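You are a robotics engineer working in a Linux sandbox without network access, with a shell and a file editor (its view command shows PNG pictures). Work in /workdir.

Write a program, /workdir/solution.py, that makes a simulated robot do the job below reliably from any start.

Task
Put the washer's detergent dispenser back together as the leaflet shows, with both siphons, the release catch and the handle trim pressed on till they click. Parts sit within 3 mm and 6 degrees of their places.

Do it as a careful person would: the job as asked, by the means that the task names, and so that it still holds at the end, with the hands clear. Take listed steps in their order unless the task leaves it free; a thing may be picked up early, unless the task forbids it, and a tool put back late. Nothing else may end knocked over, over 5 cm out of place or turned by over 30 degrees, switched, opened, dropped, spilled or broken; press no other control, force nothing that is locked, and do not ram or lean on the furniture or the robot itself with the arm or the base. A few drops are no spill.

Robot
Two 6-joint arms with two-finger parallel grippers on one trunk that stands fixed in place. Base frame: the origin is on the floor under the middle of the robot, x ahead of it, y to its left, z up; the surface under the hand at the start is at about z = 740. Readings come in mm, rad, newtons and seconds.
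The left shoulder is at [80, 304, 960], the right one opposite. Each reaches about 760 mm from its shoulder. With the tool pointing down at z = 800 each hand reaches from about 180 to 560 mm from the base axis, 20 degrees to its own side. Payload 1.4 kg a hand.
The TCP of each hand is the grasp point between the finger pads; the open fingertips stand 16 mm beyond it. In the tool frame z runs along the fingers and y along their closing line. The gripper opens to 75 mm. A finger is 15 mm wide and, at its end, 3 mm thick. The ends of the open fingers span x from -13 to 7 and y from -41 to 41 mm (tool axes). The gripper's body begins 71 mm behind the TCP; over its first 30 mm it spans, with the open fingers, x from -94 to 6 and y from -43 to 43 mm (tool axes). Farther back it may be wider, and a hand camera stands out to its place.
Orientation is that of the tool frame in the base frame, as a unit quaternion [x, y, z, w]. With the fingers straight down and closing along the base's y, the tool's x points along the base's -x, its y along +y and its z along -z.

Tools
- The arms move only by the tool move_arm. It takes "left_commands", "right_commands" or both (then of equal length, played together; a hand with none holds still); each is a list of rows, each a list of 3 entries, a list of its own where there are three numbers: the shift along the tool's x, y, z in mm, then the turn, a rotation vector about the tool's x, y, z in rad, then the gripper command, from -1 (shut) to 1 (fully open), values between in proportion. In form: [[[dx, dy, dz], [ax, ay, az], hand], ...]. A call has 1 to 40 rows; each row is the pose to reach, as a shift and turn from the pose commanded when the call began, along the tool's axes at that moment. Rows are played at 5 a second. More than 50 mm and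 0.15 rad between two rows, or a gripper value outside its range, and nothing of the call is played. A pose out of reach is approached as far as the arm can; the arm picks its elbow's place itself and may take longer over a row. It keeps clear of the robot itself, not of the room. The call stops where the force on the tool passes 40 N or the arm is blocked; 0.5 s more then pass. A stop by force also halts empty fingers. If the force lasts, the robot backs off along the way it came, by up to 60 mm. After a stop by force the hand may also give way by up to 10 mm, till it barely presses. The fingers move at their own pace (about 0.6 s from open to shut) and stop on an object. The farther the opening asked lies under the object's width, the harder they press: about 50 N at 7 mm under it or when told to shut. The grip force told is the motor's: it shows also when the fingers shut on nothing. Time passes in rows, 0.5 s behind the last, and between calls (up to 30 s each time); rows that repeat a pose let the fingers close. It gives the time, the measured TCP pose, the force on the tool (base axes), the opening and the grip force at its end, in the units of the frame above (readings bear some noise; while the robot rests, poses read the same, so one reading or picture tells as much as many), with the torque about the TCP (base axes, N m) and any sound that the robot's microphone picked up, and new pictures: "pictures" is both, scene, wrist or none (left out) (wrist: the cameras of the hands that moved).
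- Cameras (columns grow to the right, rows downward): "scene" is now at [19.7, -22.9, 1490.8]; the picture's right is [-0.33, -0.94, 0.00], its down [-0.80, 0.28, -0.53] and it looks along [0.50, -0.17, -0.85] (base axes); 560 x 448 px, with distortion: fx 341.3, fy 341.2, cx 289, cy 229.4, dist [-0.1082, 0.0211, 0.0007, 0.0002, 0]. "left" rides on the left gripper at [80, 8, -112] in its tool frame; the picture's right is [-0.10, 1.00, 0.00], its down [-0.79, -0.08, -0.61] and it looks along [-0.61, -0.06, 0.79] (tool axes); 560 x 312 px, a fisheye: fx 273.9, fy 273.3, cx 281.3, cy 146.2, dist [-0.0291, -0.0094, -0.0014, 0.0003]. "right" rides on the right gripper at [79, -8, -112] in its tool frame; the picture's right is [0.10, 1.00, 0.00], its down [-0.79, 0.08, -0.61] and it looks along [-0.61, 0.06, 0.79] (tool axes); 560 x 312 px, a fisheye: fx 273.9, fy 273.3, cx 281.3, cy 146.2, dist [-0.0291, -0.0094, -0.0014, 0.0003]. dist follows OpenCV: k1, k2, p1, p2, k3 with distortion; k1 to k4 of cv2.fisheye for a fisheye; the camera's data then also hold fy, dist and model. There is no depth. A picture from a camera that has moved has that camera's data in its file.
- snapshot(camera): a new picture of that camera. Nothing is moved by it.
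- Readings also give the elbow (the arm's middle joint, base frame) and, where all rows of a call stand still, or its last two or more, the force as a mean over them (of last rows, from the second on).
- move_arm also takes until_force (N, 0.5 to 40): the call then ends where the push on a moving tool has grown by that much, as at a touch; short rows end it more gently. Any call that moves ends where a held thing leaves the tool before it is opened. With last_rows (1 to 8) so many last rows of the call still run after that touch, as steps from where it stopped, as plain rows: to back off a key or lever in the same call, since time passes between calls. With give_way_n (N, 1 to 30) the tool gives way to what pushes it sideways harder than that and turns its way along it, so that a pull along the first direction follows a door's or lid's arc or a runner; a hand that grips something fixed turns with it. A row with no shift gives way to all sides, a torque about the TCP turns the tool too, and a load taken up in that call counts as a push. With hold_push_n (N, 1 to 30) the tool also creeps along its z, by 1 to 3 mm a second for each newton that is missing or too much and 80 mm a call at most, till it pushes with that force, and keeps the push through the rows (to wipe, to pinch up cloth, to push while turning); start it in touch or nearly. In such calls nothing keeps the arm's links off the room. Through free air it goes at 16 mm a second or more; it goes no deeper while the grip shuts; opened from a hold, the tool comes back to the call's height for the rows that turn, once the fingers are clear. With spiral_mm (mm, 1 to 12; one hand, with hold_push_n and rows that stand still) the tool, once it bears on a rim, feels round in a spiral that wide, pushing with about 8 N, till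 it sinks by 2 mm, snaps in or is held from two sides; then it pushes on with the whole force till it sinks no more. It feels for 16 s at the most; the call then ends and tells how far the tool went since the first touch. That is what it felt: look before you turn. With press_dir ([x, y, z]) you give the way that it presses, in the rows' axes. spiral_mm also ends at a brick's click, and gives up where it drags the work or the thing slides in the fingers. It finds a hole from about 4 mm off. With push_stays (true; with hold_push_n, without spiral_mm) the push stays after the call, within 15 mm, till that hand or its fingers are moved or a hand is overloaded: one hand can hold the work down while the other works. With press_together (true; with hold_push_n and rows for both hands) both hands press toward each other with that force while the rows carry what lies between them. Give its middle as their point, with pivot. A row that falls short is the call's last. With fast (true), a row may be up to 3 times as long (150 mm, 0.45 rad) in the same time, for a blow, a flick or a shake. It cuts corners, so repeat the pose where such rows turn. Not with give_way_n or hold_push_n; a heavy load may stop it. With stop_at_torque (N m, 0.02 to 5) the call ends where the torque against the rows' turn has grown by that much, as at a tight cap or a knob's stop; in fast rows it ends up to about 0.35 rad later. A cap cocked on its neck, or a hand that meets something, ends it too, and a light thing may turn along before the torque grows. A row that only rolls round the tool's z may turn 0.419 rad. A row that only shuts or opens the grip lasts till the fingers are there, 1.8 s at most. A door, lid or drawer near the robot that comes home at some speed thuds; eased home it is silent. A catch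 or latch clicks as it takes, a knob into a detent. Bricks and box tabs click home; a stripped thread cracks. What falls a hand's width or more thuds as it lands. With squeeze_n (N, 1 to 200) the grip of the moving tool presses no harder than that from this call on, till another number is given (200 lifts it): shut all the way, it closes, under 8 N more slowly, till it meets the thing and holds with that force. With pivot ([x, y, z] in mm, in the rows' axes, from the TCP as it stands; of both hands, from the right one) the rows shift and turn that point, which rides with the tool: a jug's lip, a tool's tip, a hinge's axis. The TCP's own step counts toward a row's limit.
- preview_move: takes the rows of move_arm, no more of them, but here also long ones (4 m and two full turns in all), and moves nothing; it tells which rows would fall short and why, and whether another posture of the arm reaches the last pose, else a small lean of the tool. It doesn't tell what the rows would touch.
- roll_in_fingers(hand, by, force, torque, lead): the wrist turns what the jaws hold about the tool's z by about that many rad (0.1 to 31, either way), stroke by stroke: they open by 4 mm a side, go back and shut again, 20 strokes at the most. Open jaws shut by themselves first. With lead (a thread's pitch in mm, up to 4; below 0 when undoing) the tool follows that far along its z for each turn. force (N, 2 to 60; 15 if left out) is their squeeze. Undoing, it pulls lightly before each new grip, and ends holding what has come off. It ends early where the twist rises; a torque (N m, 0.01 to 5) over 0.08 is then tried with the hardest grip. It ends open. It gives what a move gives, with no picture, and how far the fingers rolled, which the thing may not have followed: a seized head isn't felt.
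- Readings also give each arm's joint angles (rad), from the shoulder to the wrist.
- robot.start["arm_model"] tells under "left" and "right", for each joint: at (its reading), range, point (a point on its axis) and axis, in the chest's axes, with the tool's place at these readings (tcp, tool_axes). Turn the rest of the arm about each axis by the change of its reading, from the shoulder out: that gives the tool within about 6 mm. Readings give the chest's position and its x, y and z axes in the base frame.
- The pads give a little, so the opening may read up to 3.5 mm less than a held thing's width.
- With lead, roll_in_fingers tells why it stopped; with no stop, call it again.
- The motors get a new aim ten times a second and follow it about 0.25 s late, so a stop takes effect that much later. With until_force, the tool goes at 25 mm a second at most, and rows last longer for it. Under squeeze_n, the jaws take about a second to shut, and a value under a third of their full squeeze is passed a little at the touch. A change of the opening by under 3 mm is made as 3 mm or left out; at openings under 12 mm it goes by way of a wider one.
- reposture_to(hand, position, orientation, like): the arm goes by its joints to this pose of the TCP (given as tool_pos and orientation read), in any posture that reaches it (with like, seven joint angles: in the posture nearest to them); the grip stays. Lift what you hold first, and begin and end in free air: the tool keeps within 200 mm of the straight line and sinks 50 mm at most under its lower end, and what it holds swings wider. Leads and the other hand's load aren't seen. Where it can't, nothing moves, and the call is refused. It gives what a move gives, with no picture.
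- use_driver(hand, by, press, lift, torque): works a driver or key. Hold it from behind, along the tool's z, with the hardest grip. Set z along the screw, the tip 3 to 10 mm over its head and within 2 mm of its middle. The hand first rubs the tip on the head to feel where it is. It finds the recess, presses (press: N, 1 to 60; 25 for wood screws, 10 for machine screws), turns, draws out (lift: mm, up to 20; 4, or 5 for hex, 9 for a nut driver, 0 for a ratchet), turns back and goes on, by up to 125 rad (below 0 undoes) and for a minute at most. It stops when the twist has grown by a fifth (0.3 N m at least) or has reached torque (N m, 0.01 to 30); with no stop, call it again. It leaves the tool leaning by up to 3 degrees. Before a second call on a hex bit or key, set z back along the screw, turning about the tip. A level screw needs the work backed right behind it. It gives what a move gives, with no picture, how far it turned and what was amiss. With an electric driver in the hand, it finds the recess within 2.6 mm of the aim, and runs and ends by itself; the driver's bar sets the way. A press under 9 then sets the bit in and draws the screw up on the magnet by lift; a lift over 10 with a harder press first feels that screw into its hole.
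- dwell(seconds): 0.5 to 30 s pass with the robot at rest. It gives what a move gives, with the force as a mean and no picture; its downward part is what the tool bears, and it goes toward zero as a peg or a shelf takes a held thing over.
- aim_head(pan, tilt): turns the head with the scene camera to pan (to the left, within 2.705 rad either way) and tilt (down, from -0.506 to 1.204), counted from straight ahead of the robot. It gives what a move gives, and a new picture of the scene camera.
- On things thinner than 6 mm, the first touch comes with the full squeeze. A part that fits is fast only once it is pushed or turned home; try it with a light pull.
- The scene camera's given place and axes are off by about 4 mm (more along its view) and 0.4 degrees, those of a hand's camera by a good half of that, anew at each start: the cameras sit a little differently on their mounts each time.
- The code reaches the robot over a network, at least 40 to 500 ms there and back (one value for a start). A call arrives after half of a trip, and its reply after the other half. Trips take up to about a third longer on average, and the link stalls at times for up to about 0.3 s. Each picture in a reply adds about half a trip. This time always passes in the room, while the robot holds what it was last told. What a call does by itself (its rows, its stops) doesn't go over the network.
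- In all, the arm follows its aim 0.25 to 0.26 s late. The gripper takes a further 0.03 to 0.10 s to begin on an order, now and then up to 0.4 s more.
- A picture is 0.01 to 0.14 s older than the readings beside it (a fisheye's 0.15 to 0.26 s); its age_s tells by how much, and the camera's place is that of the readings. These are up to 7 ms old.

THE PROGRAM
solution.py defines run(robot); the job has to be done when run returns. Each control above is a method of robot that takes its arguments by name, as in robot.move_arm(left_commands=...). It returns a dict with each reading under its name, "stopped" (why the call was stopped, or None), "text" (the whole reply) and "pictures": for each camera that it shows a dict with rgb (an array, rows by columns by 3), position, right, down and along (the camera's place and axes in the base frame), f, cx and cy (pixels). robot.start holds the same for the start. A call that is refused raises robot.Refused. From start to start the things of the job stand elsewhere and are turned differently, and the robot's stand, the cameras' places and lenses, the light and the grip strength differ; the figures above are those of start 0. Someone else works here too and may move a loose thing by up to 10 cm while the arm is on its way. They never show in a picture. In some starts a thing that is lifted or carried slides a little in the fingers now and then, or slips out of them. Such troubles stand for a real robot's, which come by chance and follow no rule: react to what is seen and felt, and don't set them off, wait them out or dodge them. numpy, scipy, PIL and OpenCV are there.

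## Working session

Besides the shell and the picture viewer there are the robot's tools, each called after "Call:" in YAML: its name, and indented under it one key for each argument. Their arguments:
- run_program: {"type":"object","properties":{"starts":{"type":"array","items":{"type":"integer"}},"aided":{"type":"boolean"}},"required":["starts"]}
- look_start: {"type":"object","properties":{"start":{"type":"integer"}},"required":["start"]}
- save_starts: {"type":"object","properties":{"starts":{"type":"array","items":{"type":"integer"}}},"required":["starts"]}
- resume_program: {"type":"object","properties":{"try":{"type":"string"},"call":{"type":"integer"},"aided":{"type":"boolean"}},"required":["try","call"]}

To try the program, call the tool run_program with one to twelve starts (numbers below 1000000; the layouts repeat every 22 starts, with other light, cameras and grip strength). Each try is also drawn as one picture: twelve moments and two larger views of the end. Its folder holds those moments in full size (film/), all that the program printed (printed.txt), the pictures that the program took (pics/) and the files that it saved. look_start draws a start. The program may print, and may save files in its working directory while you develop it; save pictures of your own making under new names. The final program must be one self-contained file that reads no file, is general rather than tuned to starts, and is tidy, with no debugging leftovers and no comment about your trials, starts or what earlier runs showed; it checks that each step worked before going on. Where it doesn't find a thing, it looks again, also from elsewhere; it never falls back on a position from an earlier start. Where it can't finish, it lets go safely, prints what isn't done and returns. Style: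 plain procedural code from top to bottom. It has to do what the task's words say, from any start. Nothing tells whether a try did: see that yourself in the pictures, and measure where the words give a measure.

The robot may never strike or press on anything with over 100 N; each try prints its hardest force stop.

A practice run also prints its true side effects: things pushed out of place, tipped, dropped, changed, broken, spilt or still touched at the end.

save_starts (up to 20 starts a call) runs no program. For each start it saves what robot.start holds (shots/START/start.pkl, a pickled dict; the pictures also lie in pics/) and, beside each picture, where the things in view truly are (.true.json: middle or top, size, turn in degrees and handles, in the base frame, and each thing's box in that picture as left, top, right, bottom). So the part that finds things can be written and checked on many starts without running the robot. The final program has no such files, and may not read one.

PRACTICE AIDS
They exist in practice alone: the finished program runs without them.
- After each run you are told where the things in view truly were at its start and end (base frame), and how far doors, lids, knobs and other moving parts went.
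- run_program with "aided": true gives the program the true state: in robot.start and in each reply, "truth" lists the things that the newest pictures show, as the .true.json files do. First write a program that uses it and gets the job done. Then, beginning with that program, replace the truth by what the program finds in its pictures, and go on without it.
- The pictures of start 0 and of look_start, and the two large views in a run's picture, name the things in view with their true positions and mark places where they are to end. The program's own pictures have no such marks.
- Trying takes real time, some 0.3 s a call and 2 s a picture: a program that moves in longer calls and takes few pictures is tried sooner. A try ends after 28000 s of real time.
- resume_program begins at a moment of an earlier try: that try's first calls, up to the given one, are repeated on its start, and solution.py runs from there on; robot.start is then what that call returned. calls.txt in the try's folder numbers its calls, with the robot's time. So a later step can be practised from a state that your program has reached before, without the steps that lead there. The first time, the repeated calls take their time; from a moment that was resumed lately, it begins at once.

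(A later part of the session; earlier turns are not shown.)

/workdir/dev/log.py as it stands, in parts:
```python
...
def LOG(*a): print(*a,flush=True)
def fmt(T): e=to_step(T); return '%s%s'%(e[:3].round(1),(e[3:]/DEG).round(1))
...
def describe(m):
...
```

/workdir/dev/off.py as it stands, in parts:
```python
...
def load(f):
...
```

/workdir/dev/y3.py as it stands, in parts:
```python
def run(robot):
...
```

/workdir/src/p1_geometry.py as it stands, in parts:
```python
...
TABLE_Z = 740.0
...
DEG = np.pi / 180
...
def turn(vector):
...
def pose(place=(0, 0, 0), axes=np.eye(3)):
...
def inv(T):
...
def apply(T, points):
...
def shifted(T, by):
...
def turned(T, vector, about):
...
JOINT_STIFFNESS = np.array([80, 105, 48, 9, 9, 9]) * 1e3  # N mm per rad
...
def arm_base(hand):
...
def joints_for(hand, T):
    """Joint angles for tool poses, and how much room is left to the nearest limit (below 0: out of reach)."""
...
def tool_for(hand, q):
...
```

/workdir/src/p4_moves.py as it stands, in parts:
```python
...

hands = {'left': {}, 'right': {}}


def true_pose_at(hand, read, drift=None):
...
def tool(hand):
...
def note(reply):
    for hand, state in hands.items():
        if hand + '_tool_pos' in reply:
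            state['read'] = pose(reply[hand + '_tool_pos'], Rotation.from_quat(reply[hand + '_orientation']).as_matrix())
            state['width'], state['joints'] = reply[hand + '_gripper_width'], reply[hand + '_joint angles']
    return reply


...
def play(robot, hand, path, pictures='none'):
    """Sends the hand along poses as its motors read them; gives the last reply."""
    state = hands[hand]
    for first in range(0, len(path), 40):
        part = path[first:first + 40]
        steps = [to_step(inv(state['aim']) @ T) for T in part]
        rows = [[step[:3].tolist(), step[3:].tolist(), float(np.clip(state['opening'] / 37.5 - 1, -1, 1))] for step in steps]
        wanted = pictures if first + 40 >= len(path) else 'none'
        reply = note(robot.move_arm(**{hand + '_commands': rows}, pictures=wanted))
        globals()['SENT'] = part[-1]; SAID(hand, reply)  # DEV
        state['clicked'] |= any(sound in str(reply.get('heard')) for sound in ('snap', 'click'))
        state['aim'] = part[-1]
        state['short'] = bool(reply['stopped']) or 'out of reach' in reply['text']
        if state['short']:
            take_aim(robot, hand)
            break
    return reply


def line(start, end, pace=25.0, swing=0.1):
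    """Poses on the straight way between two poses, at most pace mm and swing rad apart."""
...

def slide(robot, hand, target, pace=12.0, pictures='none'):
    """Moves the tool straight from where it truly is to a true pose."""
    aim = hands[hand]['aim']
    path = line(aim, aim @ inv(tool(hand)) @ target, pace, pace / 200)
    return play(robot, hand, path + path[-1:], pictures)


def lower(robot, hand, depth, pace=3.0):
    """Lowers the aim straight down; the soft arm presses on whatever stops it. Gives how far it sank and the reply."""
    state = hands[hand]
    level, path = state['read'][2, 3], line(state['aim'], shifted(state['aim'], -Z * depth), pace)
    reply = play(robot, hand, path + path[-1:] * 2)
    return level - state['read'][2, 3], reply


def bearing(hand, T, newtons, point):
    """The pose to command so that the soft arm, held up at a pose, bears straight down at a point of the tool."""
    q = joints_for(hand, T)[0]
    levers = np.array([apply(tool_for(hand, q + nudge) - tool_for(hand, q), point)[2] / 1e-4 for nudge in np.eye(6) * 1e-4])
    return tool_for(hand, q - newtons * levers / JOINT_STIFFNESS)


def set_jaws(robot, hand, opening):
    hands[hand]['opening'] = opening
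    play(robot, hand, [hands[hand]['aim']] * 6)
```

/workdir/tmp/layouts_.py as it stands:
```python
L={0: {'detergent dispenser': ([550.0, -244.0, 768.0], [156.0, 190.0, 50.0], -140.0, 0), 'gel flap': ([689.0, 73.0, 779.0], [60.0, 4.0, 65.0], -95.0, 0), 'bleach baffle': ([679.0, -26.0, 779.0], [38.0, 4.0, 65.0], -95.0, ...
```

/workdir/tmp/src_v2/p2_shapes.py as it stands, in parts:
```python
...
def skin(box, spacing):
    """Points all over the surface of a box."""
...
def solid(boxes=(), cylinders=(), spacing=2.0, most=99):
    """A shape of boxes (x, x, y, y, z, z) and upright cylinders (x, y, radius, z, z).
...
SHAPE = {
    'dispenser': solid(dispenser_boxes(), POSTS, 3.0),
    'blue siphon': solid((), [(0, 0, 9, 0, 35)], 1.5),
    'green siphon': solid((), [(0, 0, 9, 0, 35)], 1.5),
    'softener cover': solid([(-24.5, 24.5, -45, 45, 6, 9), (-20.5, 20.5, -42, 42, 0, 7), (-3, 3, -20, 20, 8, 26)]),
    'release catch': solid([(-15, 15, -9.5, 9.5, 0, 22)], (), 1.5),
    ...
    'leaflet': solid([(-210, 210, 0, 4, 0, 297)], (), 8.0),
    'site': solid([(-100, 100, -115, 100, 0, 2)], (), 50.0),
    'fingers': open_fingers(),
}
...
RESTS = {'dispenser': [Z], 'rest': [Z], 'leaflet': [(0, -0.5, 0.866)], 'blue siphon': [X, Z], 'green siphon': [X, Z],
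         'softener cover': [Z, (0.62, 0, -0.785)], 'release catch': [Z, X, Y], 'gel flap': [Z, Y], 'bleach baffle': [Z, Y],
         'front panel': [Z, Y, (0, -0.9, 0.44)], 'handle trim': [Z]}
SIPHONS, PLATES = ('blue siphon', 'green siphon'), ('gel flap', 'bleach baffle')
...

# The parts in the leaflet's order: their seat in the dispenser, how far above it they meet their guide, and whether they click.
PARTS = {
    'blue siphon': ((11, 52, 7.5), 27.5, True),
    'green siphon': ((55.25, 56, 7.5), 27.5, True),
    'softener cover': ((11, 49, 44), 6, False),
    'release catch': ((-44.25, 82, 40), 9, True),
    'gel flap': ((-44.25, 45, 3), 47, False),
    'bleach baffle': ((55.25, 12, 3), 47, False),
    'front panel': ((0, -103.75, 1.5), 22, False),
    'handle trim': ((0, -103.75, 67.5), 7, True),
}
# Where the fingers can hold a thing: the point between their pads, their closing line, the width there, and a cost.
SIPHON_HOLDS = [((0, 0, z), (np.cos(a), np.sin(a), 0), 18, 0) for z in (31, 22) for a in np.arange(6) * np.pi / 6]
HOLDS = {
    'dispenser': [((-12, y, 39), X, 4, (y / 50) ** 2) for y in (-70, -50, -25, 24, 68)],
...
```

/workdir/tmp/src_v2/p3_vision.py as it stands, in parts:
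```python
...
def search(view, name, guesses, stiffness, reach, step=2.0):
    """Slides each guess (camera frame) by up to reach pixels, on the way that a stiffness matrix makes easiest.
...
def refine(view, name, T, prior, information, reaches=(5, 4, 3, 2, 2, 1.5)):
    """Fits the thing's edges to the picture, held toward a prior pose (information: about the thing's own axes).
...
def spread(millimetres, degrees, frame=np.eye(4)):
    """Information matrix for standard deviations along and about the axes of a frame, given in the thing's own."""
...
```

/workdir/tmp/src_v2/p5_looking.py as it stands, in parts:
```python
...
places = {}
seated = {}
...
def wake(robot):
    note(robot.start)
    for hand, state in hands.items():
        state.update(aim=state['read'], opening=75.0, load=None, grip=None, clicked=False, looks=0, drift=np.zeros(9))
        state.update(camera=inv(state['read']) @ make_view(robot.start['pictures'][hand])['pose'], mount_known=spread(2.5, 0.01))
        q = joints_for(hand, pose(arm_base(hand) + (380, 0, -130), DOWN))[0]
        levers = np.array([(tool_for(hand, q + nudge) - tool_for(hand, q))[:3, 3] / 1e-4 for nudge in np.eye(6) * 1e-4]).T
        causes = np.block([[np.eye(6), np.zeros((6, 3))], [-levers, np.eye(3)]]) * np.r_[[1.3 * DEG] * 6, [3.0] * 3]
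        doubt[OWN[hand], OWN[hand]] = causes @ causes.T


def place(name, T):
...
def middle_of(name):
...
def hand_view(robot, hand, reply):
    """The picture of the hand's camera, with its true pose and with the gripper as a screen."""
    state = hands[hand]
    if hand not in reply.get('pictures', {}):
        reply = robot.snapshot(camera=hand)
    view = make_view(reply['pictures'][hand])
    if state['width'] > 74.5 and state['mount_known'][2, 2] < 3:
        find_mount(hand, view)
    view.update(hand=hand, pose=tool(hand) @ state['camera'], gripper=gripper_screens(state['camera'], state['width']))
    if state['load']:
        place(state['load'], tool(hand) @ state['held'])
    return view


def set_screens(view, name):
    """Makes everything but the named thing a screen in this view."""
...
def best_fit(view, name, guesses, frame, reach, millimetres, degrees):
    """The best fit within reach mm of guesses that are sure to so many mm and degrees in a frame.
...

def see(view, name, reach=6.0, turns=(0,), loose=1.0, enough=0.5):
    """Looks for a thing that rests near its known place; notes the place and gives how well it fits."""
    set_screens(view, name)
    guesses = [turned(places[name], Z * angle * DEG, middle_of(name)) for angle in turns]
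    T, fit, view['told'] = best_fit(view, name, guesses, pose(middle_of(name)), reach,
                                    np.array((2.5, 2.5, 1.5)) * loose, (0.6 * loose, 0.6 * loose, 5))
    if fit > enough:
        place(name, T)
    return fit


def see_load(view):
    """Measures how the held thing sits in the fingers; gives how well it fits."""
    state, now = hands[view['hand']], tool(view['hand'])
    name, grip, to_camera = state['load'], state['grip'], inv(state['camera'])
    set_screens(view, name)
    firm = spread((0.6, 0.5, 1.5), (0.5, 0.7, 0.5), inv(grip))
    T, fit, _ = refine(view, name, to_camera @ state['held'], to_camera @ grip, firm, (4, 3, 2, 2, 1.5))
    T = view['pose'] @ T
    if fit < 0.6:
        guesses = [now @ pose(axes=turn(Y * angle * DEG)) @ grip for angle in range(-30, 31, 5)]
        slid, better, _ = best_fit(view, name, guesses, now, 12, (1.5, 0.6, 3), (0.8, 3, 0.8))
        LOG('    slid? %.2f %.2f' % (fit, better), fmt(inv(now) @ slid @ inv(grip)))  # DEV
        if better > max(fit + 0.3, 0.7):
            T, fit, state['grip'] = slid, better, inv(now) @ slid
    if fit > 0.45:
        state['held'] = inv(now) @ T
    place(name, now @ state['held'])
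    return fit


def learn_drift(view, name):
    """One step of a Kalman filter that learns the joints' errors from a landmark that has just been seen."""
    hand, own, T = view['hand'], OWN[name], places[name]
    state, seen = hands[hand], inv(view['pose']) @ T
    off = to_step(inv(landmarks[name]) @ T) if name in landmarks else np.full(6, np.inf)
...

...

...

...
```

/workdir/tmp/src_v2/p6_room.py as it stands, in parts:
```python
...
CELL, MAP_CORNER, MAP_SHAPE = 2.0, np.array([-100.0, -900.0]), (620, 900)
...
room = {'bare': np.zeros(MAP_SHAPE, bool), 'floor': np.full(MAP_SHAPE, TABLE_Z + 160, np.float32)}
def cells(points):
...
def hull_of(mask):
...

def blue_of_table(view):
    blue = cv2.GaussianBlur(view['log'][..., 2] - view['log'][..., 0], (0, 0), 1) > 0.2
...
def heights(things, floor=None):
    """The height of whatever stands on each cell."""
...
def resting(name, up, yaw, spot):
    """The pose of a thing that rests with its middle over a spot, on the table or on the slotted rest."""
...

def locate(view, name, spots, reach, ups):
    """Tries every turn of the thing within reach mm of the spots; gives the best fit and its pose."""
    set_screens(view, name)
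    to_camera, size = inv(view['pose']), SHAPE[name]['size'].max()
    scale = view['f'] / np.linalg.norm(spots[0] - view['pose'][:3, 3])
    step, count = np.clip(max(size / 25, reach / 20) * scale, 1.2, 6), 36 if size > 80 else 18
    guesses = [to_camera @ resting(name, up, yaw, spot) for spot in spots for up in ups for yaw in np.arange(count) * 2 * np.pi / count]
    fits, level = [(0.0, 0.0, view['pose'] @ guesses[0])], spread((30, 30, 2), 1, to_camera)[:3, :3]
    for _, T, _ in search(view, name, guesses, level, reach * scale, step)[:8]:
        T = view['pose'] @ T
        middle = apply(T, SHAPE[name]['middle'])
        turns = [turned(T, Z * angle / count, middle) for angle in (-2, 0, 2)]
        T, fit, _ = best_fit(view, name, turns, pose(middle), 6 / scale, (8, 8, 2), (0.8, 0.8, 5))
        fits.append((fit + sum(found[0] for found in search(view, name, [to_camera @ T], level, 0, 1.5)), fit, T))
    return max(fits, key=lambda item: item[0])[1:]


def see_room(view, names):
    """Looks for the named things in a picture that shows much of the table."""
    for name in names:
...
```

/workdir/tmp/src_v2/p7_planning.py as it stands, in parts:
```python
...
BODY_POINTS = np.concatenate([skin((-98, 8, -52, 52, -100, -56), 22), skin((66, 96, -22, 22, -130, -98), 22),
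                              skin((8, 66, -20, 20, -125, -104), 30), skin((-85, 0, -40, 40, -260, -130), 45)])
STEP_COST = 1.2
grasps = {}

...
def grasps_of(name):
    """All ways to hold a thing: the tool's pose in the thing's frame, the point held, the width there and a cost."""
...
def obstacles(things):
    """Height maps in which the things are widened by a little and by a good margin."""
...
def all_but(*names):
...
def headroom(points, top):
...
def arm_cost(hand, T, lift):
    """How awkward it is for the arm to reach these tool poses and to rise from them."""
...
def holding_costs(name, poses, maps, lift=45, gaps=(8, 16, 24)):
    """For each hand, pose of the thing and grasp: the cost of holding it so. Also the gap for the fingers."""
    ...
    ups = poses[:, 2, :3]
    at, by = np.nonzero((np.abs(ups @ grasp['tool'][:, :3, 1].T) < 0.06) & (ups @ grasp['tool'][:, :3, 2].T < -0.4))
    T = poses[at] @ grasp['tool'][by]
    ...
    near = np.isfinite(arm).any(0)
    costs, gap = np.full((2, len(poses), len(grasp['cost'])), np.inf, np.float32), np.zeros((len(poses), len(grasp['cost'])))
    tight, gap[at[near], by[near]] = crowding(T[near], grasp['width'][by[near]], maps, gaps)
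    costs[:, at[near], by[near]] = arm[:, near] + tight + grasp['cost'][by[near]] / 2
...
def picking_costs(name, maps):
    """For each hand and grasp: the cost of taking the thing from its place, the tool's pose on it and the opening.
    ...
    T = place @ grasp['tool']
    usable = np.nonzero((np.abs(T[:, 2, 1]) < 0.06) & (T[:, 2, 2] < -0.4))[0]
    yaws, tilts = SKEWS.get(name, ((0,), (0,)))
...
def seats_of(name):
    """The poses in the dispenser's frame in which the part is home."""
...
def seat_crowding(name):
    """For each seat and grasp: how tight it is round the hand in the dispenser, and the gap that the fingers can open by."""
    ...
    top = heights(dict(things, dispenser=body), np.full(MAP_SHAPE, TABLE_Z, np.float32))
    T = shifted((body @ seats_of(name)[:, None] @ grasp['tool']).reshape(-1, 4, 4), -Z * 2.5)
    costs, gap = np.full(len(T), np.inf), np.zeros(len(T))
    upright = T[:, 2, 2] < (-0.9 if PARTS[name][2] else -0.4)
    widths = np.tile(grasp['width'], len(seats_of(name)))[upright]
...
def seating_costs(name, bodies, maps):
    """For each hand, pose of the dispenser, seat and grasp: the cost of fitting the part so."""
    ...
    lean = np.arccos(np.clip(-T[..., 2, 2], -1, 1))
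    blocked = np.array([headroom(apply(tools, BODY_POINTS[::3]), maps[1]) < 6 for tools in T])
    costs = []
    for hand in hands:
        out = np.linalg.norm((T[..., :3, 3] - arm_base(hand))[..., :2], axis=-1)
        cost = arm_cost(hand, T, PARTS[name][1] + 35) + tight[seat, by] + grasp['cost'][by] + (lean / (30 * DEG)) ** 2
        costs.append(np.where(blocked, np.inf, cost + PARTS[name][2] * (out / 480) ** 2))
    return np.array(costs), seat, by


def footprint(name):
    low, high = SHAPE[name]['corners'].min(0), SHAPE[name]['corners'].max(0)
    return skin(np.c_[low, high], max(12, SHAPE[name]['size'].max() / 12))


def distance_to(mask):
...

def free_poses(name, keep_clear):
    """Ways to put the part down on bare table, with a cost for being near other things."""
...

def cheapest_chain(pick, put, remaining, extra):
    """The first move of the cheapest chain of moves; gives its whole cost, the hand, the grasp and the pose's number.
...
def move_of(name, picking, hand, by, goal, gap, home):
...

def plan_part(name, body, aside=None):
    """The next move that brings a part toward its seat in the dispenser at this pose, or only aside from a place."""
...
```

View /workdir/runs/026_start17/pics/000_scene.png

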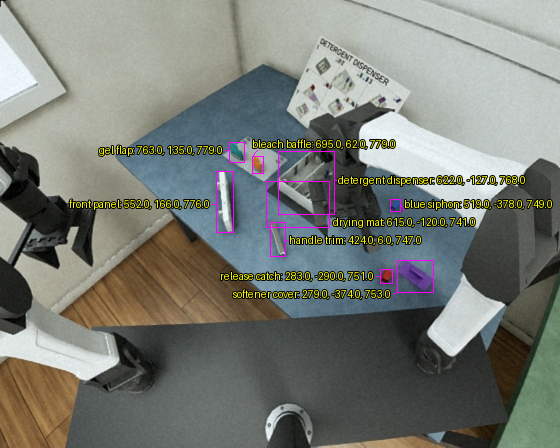

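```bash
cd /workdir && for r in 24 3 7 16; do echo == $r; grep -a -h -E "home\?|SEATED|PUT BACK|heard" runs/022_start$r/printed.txt | sed 's/^#[0-9]* *//' | cut -c1-90 | paste - - | cut -c1-170; done; ls runs/022_start24; cat runs/022_start24/calls.txt | head -5
```

```text
== 24
PUT BACK blue siphon	  home? blue siphon 0.38 [0. 0. 0.][0. 0. 0.]
SEATED blue siphon clicked False	PUT BACK green siphon
  home? green siphon 0.72 [-0.  -0.2  0.1][ 0.  0. -0.]	SEATED green siphon clicked False
home? softener cover 0.91 [ 0.7 -0.3 -0.2][-0.1  0.   0. ]	SEATED softener cover clicked False
   >> heard: snap [-3.9 -2.3 20.6] t=774	  home? release catch 0.81 [ 0.3 -1.1  0. ][0.  0.  1.6]
SEATED release catch clicked True	home? gel flap 0.88 [1.5 0.1 0.4][-0.1  0.   0. ]
SEATED gel flap clicked False	home? bleach baffle 0.67 [-0.5  0.1 -0.1][ 0.  -0.  -0.2]
SEATED bleach baffle clicked False	home? front panel 0.93 [ 0.7  3.5 -0. ][-0.2  0.1  0.4]
SEATED front panel clicked False	>> heard: snap [-3.1  1.6 16.8] t=1169
  home? handle trim 0.66 [ 0.2  0.6 -0.1][-0.   0.   0.1]	SEATED handle trim clicked True
== 3
  home? blue siphon 0.60 [-1.1  0.1  0.1][-0.1 -0.  -0. ]	SEATED blue siphon clicked False
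  home? green siphon 0.70 [-0.1 -1.3  0.1][ 0. -0. -0.]	SEATED green siphon clicked False
home? softener cover 0.89 [-0.6 -0.7 -0. ][ 0.  -0.  -0.3]	SEATED softener cover clicked False
   >> heard: snap [-1.1 -2.4 17.3] t=623	  home? release catch 0.90 [ 0.4 -0.4 -0. ][ 0.  -0.  -1.3]
SEATED release catch clicked True	home? gel flap 0.93 [ 0.2 -0.6  0.1][ 0.1  0.  -0.3]
SEATED gel flap clicked False	home? bleach baffle 0.98 [ 0.7 -0.6  0.1][0.  0.  0.1]
SEATED bleach baffle clicked False	home? front panel 0.84 [ 0.4 -0.9 -0.1][ 0.  -0.   0.2]
SEATED front panel clicked False	   >> heard: snap [-0.7 -1.2 17.8] t=1013
  home? handle trim 0.50 [ 0.2 -0.1  0. ][-0.  -0.  -0.1]	SEATED handle trim clicked True
== 7
   >> heard: snap [-2.8 -1.7 19.9] t=379	  home? blue siphon 0.56 [-0.8 -0.5 -0. ][-0. -0.  0.]
SEATED blue siphon clicked True	   >> heard: snap [-4.8 -1.7 20.9] t=511
  home? green siphon 0.64 [-0.6 -0.4 -0. ][0. 0. 0.]	SEATED green siphon clicked True
home? softener cover 0.96 [-0.8  0.5 -0.3][ 0.  -0.1  0.3]	SEATED softener cover clicked False
  home? release catch 0.88 [0.5 0.  0. ][ 0.  -0.  -1.1]	SEATED release catch clicked False
PUT BACK gel flap	home? gel flap 0.84 [-0.4  0.2  0.1][-0.1 -0.   0.2]
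SEATED gel flap clicked False	home? bleach baffle 0.88 [ 0.5 -0.   0.3][-0.   0.  -1.3]
SEATED bleach baffle clicked False	home? front panel 0.80 [ 0.  -1.3 -0.2][ 0.   0.  -0.1]
SEATED front panel clicked False	PUT BACK handle trim
>> heard: snap [-1.5 -1.3 15.9] t=1298	  home? handle trim 0.57 [ 2.1 -0.2  0.4][0.  0.  0.3]
SEATED handle trim clicked True	
== 16
PUT BACK blue siphon	PUT BACK blue siphon
  home? green siphon 0.90 [1.4 0.  0.1][ 0.  0. -0.]	SEATED green siphon clicked False
PUT BACK softener cover	   >> heard: snap [-2.  -1.6 19.7] t=952
  home? release catch 0.84 [ 0.6 -0.2  0. ][-0.  -0.   0.8]	SEATED release catch clicked True
home? gel flap 0.91 [-0.6  0.5  0.1][ 0. -0.  0.]	SEATED gel flap clicked False
home? bleach baffle 0.98 [ 0.1  0.5 -0.1][-0.   0.  -0.2]	SEATED bleach baffle clicked False
home? front panel 0.97 [ 0.4  0.2 -0.1][-0.  0.  0.]	SEATED front panel clicked False
>> heard: snap [ 0.5 -0.1  8.2] t=1121	  home? handle trim 0.53 [0. 0. 0.][ 0.   0.  -0.4]
SEATED handle trim clicked True	
calls.txt
film
film.png
pics
printed.txt
solution.py
views.pkl
1 2.7 s move_arm
2 5.1 s move_arm
3 6.7 s aim_head
4 39.1 s move_arm
5 48.3 s move_arm
```

```bash
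cd /workdir && grep -a -h -E "inspect (dispenser|blue)" runs/022_start{24,3,7,16}/printed.txt | cut -c1-120; echo; grep -a -n -B1 -A22 "plan softener" runs/022_start16/printed.txt | cut -c1-170 | head -90
```

```text
#5 inspect blue siphon right 0.96 [ 374.6 -111.5  748.9] [1. 0. 0.]
#17 inspect blue siphon left 0.97 [341.8  51.1 757.2] [0. 0. 1.]
#31 inspect blue siphon left 0.99 [338.5  50.5 749. ] [1. 0. 0.]
inspect blue siphon left 0.86 [342.4  47.4 749. ] [1. 0. 0.]
#40 inspect blue siphon left 0.96 [342.4  40.7 757.1] [-0.  0.  1.]
#5 inspect blue siphon right 0.93 [401.3  -1.  748.7] [1. 0. 0.]
inspect blue siphon right 0.88 [401.4  -1.1 748.8] [ 1.  0. -0.]
#21 inspect dispenser right 0.95 [313.2 -37.8 765.7] [ 0. -0.  1.]
inspect blue siphon right 0.95 [ 294.7 -224.9  748.8] [ 1. -0.  0.]
#29 inspect blue siphon right 0.87 [ 295.4 -495.3  748.8] [ 1.  0. -0.]
inspect blue siphon right 0.86 [ 295.3 -495.6  748.8] [ 1. -0. -0.]
inspect blue siphon right 0.84 [ 295.5 -495.4  749. ] [ 1. -0. -0.]
inspect blue siphon right 0.81 [ 295.6 -495.5  749.1] [ 1.  0. -0.]
inspect blue siphon right 0.79 [ 295.4 -495.3  748.9] [ 1. -0. -0.]
inspect blue siphon right 0.86 [ 295.5 -495.4  748.9] [ 1.  0. -0.]
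inspect blue siphon right 0.79 [ 295.5 -495.2  749.1] [ 1. -0. -0.]
inspect blue siphon right 0.77 [ 295.5 -495.1  749. ] [ 1. -0. -0.]
inspect blue siphon right 0.80 [ 295.6 -495.2  749.1] [ 1.  0. -0.]
inspect blue siphon right 0.87 [ 295.6 -495.1  748.9] [ 1.  0. -0.]
inspect blue siphon right 0.82 [ 295.7 -495.   749. ] [ 1.  0. -0.]
inspect blue siphon right 0.81 [ 295.  -495.5  749.1] [ 1. -0.  0.]
#49 inspect blue siphon right 1.00 [ 294.2 -361.   757.3] [-0. -0.  1.]
#18 inspect dispenser right 0.99 [ 333.3 -118.3  767.1] [-0.  0.  1.]
inspect blue siphon left 0.76 [380.9   8.8 749.3] [ 1.  0. -0.]
#28 inspect blue siphon right 0.96 [ 472.  -364.6  749. ] [ 1. -0.  0.]
#36 inspect blue siphon right 0.92 [ 334.2 -408.5  757.2] [-0. -0.  1.]
#19 inspect dispenser left 1.00 [308.9  77.4 767.6] [0. 0. 1.]
#26 inspect dispenser left 0.71 [308.1  92.4 767.5] [0. 0. 1.]
#33 inspect dispenser left 0.99 [309.5  67.6 767.4] [0. 0. 1.]
#39 inspect blue siphon right 0.96 [364.1 -87.4 749. ] [ 1. -0.  0.]
#46 inspect blue siphon right 0.97 [ 300.8 -448.5  749. ] [ 1.  0. -0.]
inspect blue siphon right 0.92 [ 300.2 -448.5  749.1] [ 1. -0.  0.]
#55 inspect blue siphon right 1.00 [ 432.7 -497.5  757.1] [-0.  0.  1.]
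#70 inspect blue siphon right 1.00 [ 427.5 -499.4  757.1] [0. 0. 1.]
inspect blue siphon right 0.64 [ 427.8 -500.4  757.5] [-0.  0.  1.]
#86 inspect blue siphon right 0.71 [ 428.9 -498.7  757.5] [0. 0. 1.]

188-inspect softener cover right 1.00 [ 342.8 -267.1  753.2] [-0.  0.  1.]
189:#108 plan softener cover 0.1 right w6+24 lean 0->0 skew 0 roll 100->-34 m 0.30 0.60 to SEAT up [0. 0. 1.] yaw -89 gap 9
190-  pick 0.34 [ 1.   1.9 12.5][-0.2  0.3  0.4] anchor [0. 0. 0.]
191-#109 inspect softener cover right 1.00 [ 316.4 -254.9  753.4] [ 0. -0.  1.]
192:#110 plan softener cover 0.1 right w6+24 lean 0->0 skew 0 roll -54->-34 m 0.76 0.60 to SEAT up [0. 0. 1.] yaw -89 gap 9
193-  pick 0.26 [-3.5 -0.1 12.6][ 0.1 -0.6 -0.2] anchor [0. 0. 0.]
194-#111 inspect softener cover right 1.00 [ 293.2 -252.5  754. ] [0. 0. 1.]
195:#112 plan softener cover 0.1 right w6+24 lean 0->0 skew 0 roll -50->-34 m 0.67 0.60 to SEAT up [-0. -0.  1.] yaw 90 gap 9
196-  pick 0.25 [-2.4  0.8 13. ][-0.2 -0.6 -0.3] anchor [0. 0. 0.]
197-#113 inspect softener cover right 0.99 [ 268.6 -251.7  754. ] [0. 0. 1.]
198:#114 plan softener cover 0.1 right w6+24 lean 0->0 skew 0 roll -49->-34 m 0.57 0.60 to SEAT up [-0. -0.  1.] yaw 90 gap 9
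199-  pick 0.25 [-2.6  0.1 13.5][-0.1 -0.6 -0.4] anchor [0. 0. 0.]
200-#115 inspect softener cover right 1.00 [ 243.9 -250.7  754.5] [0. 0. 1.]
201:#116 plan softener cover 0.1 right w6+24 lean 0->0 skew 0 roll -48->-34 m 0.48 0.60 to SEAT up [-0. -0.  1.] yaw 90 gap 9
202-  pick 0.26 [-3.4  0.5 13.3][ 0.  -0.7 -0.3] anchor [0. 0. 0.]
203-#117 inspect softener cover right 0.96 [ 219.8 -250.   755. ] [ 0. -0.  1.]
204:#118 plan softener cover 0.8 right w6+24 lean -10->-10 skew 0 roll -37->-31 m 0.55 0.32 to SEAT up [-0. -0.  1.] yaw 90 gap 9
205-   >> right hand out of reach, approached as far as the arm can: row 24 (row 24: the arm would meet the robot's body; short by 14.0 mm and 0.0 rad) [-0.1  0.8  1.2] t
206-  pick 0.85 [-3.6  0.6 27.4][-0.1  0.  -0.4] anchor [ 2.2 -0.3  0.7]
207-#119   pick 0.88 [-4.3 -0.7 17.6][-0.1 -0.1  0.2] anchor [ 1.4 -0.4  0.9]
208-#120   pick 0.85 [0.1 0.9 2.2][-0.5  0.1  0.3] anchor [ 1.7 -0.1  0.9]
209-#121   pick 0.87 [0.2 1.1 2. ][-0.1 -0.2  0.2] anchor [ 1.6 -0.3  0.8]
210-#122   pick 0.95 [-0.2  1.   1.8][-0.4  0.1 -0.2] anchor [1.6 0.  0.8]
211-#123   shut 4.9 [-2.3  0.   1.8][ 0.  -0.7  0. ]
212-  lifted 0.84 4.9 [-2.4 -0.1  0.7][-0.3 -0.9 -0.2]
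213-#124   ins 0.88 0.97 [ 1.5 -2.5 33.5] [-0.1 -0.5 -0.6] hand 4.9 [ 0.  -0.1 -0.8][-0.1 -0.  -0.1]
214-#125   ins 0.93 0.93 [ 1.7 -1.8 12.6] [-0.3  0.1  0.4] hand 4.9 [ 0.  -0.1 -0.8][-0.1  0.2 -0.3]
215-#126   ins 0.93 0.94 [1.1 0.9 8.6] [-0.4 -0.2 -0.1] hand 4.9 [ 0.1 -0.1 -0.8][-0.   0.1 -0.2]
216-#127   ins 0.86 0.95 [-0.2 -0.3 10.3] [ 0.1 -0.3  0. ] hand 4.9 [ 0.  -0.1 -0.8][-0.   0.1 -0.2]
217-#128   felt [-0.6 -1.   2.2] entry 6
218-  ins 0.91 0.97 [ 0.1  1.2 10. ] [0.  0.6 0.3] hand 4.9 [ 0.  -0.1  0.5][-0.1 -0.1  0. ]
219-#129   ins 0.92 0.91 [-0.8 -0.4 12.9] [ 0.   0.1 -0.3] hand 4.9 [ 0.1 -0.1  0.6][-0.1 -0.1  0. ]
220-#130   ins 0.95 0.96 [-0.2  0.  10.1] [-0.   0.2  0.1] hand 4.9 [ 0.  -0.   0.5][-0.1 -0.1 -0.1]
221-#131   felt [-0.2  3.1  4.9] entry 6
222-  ins 0.93 0.93 [1.2 5.  5.3] [-1.1 -0.1  0.2] hand 4.9 [ 0.  -0.1  0.4][-0.1 -0.2  0. ]
223-#132   ins 0.95 0.95 [-0.6 -4.8 14. ] [ 1.7 -0.3 -0.4] hand 4.9 [-0.  -0.1  0.4][-0.2 -0.1  0. ]
224-#133   ins 0.92 0.96 [1.6 1.3 9.3] [ 0.2  0.6 -0. ] hand 4.9 [ 0.  -0.1  0.4][-0.2  0.  -0. ]
225-#134   ins 0.92 0.93 [-0.6  0.  10.6] [ 0.1  0.5 -0.2] hand 4.9 [ 0.  -0.1  0.5][-0.2 -0.1  0. ]
226-#135   felt [-0.6  5.3  4. ] entry 6
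```

```bash
cd /workdir && python - <<'E'
import re
def sub(f,a,b,n=1):
    s=open(f).read(); assert s.count(a)>=1,(f,a); open(f,'w').write(s.replace(a,b) if n==0 else s.replace(a,b,n))
def between(f,a,b,new):
    s=open(f).read(); i=s.index(a); j=s.index(b,i) if b else len(s); open(f,'w').write(s[:i]+new+s[j:])
# ---- p2
f='src/p2_shapes.py'
sub(f,"    'site': solid([(-100, 100, -115, 100, 0, 2)], (), 50.0),\n","")
between(f,"# The parts in the leaflet's order","# Where the fingers can hold",'''# The parts in the leaflet's order: their seat in the dispenser, how far above it they meet their guide,
# and how far off in x and y they still slip into that guide.
PARTS = {
    'blue siphon': ((11, 52, 7.5), 27.5, (1.1, 1.1)),
    'green siphon': ((55.25, 56, 7.5), 27.5, (1.1, 1.1)),
    'softener cover': ((11, 49, 44), 6, (1.3, 1.5)),
    'release catch': ((-44.25, 81.3, 40), 9, (1.0, 1.0)),
    'gel flap': ((-44.25, 45, 3), 47, (2.0, 1.0)),
    'bleach baffle': ((55.25, 12, 3), 47, (2.0, 1.0)),
    'front panel': ((0, -103.6, 1.5), 22, (1.5, 1.1)),
    'handle trim': ((0, -103.8, 67.5), 7, (1.0, 0.9)),
}
CLICKING = SIPHONS + ('release catch', 'handle trim')
''')
# ---- p4
f='src/p4_moves.py'
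sub(f,"hands = {'left': {}, 'right': {}}\n","hands = {'left': {}, 'right': {}}\nheard = {'click': False}\n")
sub(f,"reply[hand + '_joint angles']\n","reply[hand + '_joint angles']\n    heard['click'] |= any(sound in str(reply.get('heard')) for sound in ('snap', 'click'))\n")
sub(f,"        state['clicked'] |= any(sound in str(reply.get('heard')) for sound in ('snap', 'click'))\n","")
between(f,"def slide(","def lower(",'''def lag(hand):
    """What turns a true pose near the present one into the pose to command for it."""
    return hands[hand]['aim'] @ inv(tool(hand))


def slide(robot, hand, target, pace=12.0, pictures='none'):
    """Moves the tool straight from where it truly is to a true pose."""
    path = line(hands[hand]['aim'], lag(hand) @ target, pace, pace / 200)
    return play(robot, hand, path + path[-1:], pictures)


''')
between(f,"def lower(","def set_jaws",'''def lower(robot, hand, depth, pace=3.0):
    """Lowers the aim straight down; the soft arm presses on whatever stops it. Gives how far the hand sank."""
    state = hands[hand]
    level, path = state['read'][2, 3], line(state['aim'], shifted(state['aim'], -Z * depth), pace)
    play(robot, hand, path + path[-1:] * 2)
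    return level - state['read'][2, 3]


def touch_down(robot, hand, steps):
    """Lowers the hand by small steps till something holds it up."""
    for _ in range(steps):
        if lower(robot, hand, 4) < 1.5:
            break


def bear(robot, hand, force):
    """Makes the soft arm, held up where it is, bear with a force at its fingertips; gives the force that it feels."""
    state = hands[hand]
    q = joints_for(hand, state['read'])[0]
    levers = np.array([apply(tool_for(hand, q + nudge) - tool_for(hand, q), Z * 12) / 1e-4 for nudge in np.eye(6) * 1e-4])
    target = tool_for(hand, q + levers @ force / JOINT_STIFFNESS)
    return np.array(play(robot, hand, line(state['aim'], target, 5) + [target] * 2)[hand + '_force'])


''')
# ---- p5
f='src/p5_looking.py'
sub(f,"grip=None, clicked=False, looks=0","grip=None, short=False, looks=0")
sub(f,"        reply = robot.snapshot(camera=hand)\n","        reply = note(robot.snapshot(camera=hand))\n")
between(f,"def see(view","def learn_drift",'''def see(view, name, reach=6.0, turns=(0,), loose=1.0, enough=0.5):
    """Looks for a thing that rests near its known place; notes the place and gives how well it fits."""
    set_screens(view, name)
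    frame, sure = pose(middle_of(name)), (np.array((2.5, 2.5, 1.5)) * loose, (0.6 * loose, 0.6 * loose, 5))
    found = [best_fit(view, name, [turned(places[name], Z * angle * DEG, middle_of(name)) for angle in turns], frame, reach, *sure)]
    if name == 'dispenser' and reach > 6 and found[0][1] < 0.85:
        # Its long walls also fit a place that is off along them.
        found += [best_fit(view, name, [found[0][0] @ pose(Y * step)], frame, 4, *sure) for step in (-13, -6, 6, 13)]
    T, fit, view['told'] = max(found, key=lambda item: item[1])
    if fit > enough:
        place(name, T)
    return fit


def see_load(view, in_full_sight=True):
    """Measures how the held thing sits in the fingers, where it may have slid; gives how well it fits."""
    state, now = hands[view['hand']], tool(view['hand'])
    name, grip, to_camera = state['load'], state['grip'], inv(state['camera'])
    set_screens(view, name)
    firm = spread((0.6, 0.5, 1.5), (0.5, 0.7, 0.5), inv(grip))
    T, fit, _ = refine(view, name, to_camera @ state['held'], to_camera @ grip, firm, (4, 3, 2, 2, 1.5))
    T = view['pose'] @ T
    if fit < 0.7 and in_full_sight:
        guesses = [now @ pose(axes=turn(Y * angle * DEG)) @ grip for angle in range(-30, 31, 5)]
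        slid, better, _ = best_fit(view, name, guesses, now, 12, (1.5, 0.6, 3), (0.8, 3, 0.8))
        LOG('    slid? %.2f %.2f' % (fit, better), fmt(inv(now) @ slid @ inv(grip)))  # DEV
        if better > max(fit + 0.2, 0.7):
            T, fit, state['grip'] = slid, better, inv(now) @ slid
    if fit > 0.45:
        state['held'] = inv(now) @ T
    place(name, now @ state['held'])
    return fit


''')
# ---- p6
f='src/p6_room.py'
between(f,"def locate(","def see_room",'''def locate(view, name, spots, reach, ups):
    """Tries every turn of the thing, in each way to rest, within reach mm of the spots; gives the best fit and its pose."""
    set_screens(view, name)
    to_camera, size = inv(view['pose']), SHAPE[name]['size'].max()
    scale = view['f'] / np.linalg.norm(spots[0] - view['pose'][:3, 3])
    step, count = np.clip(max(size / 25, reach / 20) * scale, 1.2, 6), 36 if size > 80 else 18
    fits, level = [(0.0, 0.0, resting(name, ups[0], 0, spots[0]))], spread((30, 30, 2), 1, to_camera)[:3, :3]
    for up in ups:
        guesses = [to_camera @ resting(name, up, yaw, spot) for spot in spots for yaw in np.arange(count) * 2 * np.pi / count]
        for _, T, _ in search(view, name, guesses, level, reach * scale, step)[:8 if len(ups) == 1 else 5]:
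            T = view['pose'] @ T
            middle = apply(T, SHAPE[name]['middle'])
            turns = [turned(T, Z * angle / count, middle) for angle in (-2, 0, 2)]
            T, fit, _ = best_fit(view, name, turns, pose(middle), 6 / scale, (8, 8, 2), (0.8, 0.8, 5))
            fits.append((fit + sum(found[0] for found in search(view, name, [to_camera @ T], level, 0, 1.5)), fit, T))
    return max(fits, key=lambda item: item[0])[1:]


''')
sub(f,'''def blue_of_table(view):''','''def ground_under(points):
    """The cells under the hull of some points."""
    mask = np.zeros(MAP_SHAPE, bool)
    mask[cells(points)] = True
    return hull_of(mask)


def blue_of_table(view):''')
# ---- p7
f='src/p7_planning.py'
sub(f,"STEP_COST = 1.2\n","DISPENSER_GROUND = skin((-96, 96, -112, 96, 0, 0), 12)\nSTEP_COST = 1.2\nLEAST_STEEP = -0.3  # how far down the fingers have to point at least\n")
sub(f,"(ups @ grasp['tool'][:, :3, 2].T < -0.4))","(ups @ grasp['tool'][:, :3, 2].T < LEAST_STEEP))")
sub(f,"(T[:, 2, 2] < -0.4))[0]","(T[:, 2, 2] < LEAST_STEEP))[0]")
sub(f,"-Z * 2.5)\n    costs, gap = np.full","-Z * 4)\n    costs, gap = np.full")
sub(f,"(-0.9 if PARTS[name][2] else -0.4)","(-0.9 if name in CLICKING else -0.5)")
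between(f,"    blocked = np.array([headroom(apply(tools","def footprint",'''    blocked = np.array([headroom(apply(tools, BODY_POINTS[::3]), maps[1]) < 6 for tools in T])
    costs = []
    for hand in hands:
        cost = arm_cost(hand, T, PARTS[name][1] + 35) + tight[seat, by] + grasp['cost'][by] + (lean / (30 * DEG)) ** 2
        if name in CLICKING:
            # To press, the arm needs short levers, and room toward the trunk for the pose that it is then sent to.
            out = np.linalg.norm((T[..., :3, 3] - arm_base(hand))[..., :2], axis=-1)
            cost += (out / 480) ** 2 + np.clip((345 - T[..., 0, 3]) / 22, 0, 5) ** 2
        costs.append(np.where(blocked, np.inf, cost))
    return np.array(costs), seat, by


''')
between(f,"def free_poses","def cheapest_chain",'''def room_to_take_plates():
    """The cells that a hand covers low down when it takes the plates, which may stand far out, in the easiest way."""
    mask = np.zeros(MAP_SHAPE, bool)
    for name in PLATES:
        if name in places and name not in seated:
            costs, tools, _ = picking_costs(name, obstacles(all_but('dispenser', *PARTS)))
            points = apply(places[name] @ tools[np.unravel_index(costs.argmin(), costs.shape)], BODY_POINTS)
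            if np.isfinite(costs.min()) and points[:, 2].min() < TABLE_Z + 95:
                mask |= ground_under(points[points[:, 2] < TABLE_Z + 95])
    return mask


def free_poses(name, keep_clear):
    """Ways to put the part down on bare table, with a cost for being near other things or walls."""
    space = distance_to((heights(all_but(name)) > TABLE_Z) | ~room['bare'] | keep_clear)
    spots = [(x, y) for x in range(250, 620, 45) for y in range(-495, 500, 45) if space[cells(np.array((x, y)))] > 25]
    ups = RESTS[name][:1] if name in PLATES or name == 'front panel' else RESTS[name]
    poses = np.array([resting(name, up, yaw, spot) for spot in spots for up in ups for yaw in np.arange(12) * np.pi / 6]).reshape(-1, 4, 4)
    gap, walls = space[cells(apply(poses, footprint(name)))].min(1), distance_to(room['floor'] > 1000)[cells(poses[:, :3, 3])]
    costs = np.where(gap > 18, np.clip(1 - gap / 60, 0, 1) + np.clip(2.5 - walls / 60, 0, 2) + 1.5 * (name in PLATES), np.inf)
    chosen = np.random.default_rng(0).permutation(np.nonzero(np.isfinite(costs))[0])[:600]
    return poses[chosen], costs[chosen]


''')
between(f,"def plan_part",None,'''def plan_part(name, body, keep_clear=None):
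    """The next move that brings a part toward its seat in the dispenser at this pose, or only aside from some cells."""
    maps, aside = obstacles(all_but(name)), keep_clear is not None
    picking = picking_costs(name, maps)
    seating, seat, by = seating_costs(name, body[None], obstacles(all_but('dispenser', name, *(PARTS if aside else seated))))
    direct = picking[0][:, by] + seating[:, 0]
    best, move = np.inf, None
    if not aside and np.isfinite(direct).any():
        best, (hand, k) = direct.min(), np.unravel_index(direct.argmin(), direct.shape)
        move = move_of(name, picking, hand, by[k], seats_of(name)[seat[k]], seat_crowding(name)[1][seat[k], by[k]], True)
    if best > picking[0].min() + seating.min() + STEP_COST + 0.6 or aside:
        poses, extra = free_poses(name, room_to_take_plates() | (keep_clear if aside else False))
        if len(poses):
            put, gap = holding_costs(name, poses, maps)
            remaining = (put[:, :, by] + seating).min((0, 2)) + STEP_COST
            cost, hand, grasp, at = cheapest_chain(picking[0], put, np.minimum(remaining, 50 if aside else np.inf), extra)
            if cost < best:
                best, move = cost, move_of(name, picking, hand, grasp, poses[at], gap[at, grasp], False)
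    LOG('plan', name, '%.1f' % best, describe(move))  # DEV
    return move


def in_the_way(mask):
    """The loose parts that lie on or by some cells."""
    space = distance_to(mask)
    return [name for name in PARTS if name in places and name not in seated and space[cells(apply(places[name], footprint(name)))].min() < 18]


def plan_dispenser(worth):
    """The next move toward the pose where the dispenser is best worked on, if that is worth so much."""
    todo, needed = [name for name in PARTS if name not in seated], room_to_take_plates()
    fixed = obstacles(all_but('dispenser', *PARTS))
    space = distance_to((fixed[0] > TABLE_Z) | ~room['table'] | needed)
    bodies = np.array([resting('dispenser', Z, yaw, (x, y)) for x in range(280, 530, 30) for y in range(-320, 321, 40)
                       for yaw in np.arange(18) * np.pi / 9])
    bodies = np.concatenate([places['dispenser'][None], bodies[space[cells(apply(bodies, DISPENSER_GROUND))].min(1) > 12]])
    ground = cells(apply(bodies, DISPENSER_GROUND))
    work, extra = 40.0 * needed[ground].any(1), np.full(len(bodies), STEP_COST)
    for name in todo:
        seating, _, by = seating_costs(name, bodies, fixed)
        pick = picking_costs(name, obstacles(all_but(name)))[0] if name in places else np.zeros((2, len(grasps_of(name)['cost'])))
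        easiest = np.minimum(pick.min(1), 8)
        regrasped = np.minimum(easiest + STEP_COST + 1, easiest[::-1] + STEP_COST + 2.5) + 3 * (name in PLATES)
        work += np.minimum((np.minimum(pick[:, by], regrasped[:, None])[:, None] + seating).min((0, 2)), 40)
        if name in places:
            gap = distance_to(ground_under(apply(places[name], footprint(name))))[ground].min(1)
            work += 0.5 * np.clip(1 - gap / 50, 0, 1)
            extra += (gap < 18) * (8 if name in PLATES else 4 if name == 'front panel' else 1.5)
    picking = picking_costs('dispenser', obstacles(all_but('dispenser')))
    put, gap = holding_costs('dispenser', bodies, fixed)
    cost, hand, by, at = cheapest_chain(picking[0], put, work, extra)
    LOG('work pose: stay %.1f move %.1f there %.1f' % (work[0], cost, work[at]))  # DEV
    if cost + worth >= work[0]:
        return None
    move = move_of('dispenser', picking, hand, by, bodies[at], gap[at, by], False)
    LOG(describe(move))  # DEV
    return move


''')
E
cat > tmp/p1.py <<'E'
exec(open('/workdir/dev/off.py').read())
from layouts_ import L
TN={'dispenser':'detergent dispenser','rest':'slotted rest'}
for h in hands: hands[h]['drift']=np.zeros(9)
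def setup(k):
    P,R=pickle.load(open('tmp/room%d.pkl'%k,'rb')); places.clear(); places.update(P); room.update(R); seated.clear()
    for n in ['rest','dispenser']+list(PARTS):
        t=L[k].get(TN.get(n,n))
        if t and 'siph' not in n: places[n]=resting(n,Z,t[2]*DEG,t[0])
        elif t: places[n]=resting(n,X,(t[2]+90)*DEG,t[0])
N=[0]
def carry_out(robot,m):
    N[0]+=1
    if m['home']: seated[m['name']]=m['goal']; place('dispenser',places['dispenser'])
    else: place(m['name'],m['goal'])
def find(robot,name): return True
def survey(*a): pass
def wake(*a): pass
def park(*a): pass
def check_all(*a): pass
if __name__=='__main__':
  for k in map(int,sys.argv[1:]):
    setup(k); t=time.time(); N[0]=0; print('== layout',k); run(None); print('moves',N[0],'%.0fs'%(time.time()-t))
E
```

```text
(no output)
```

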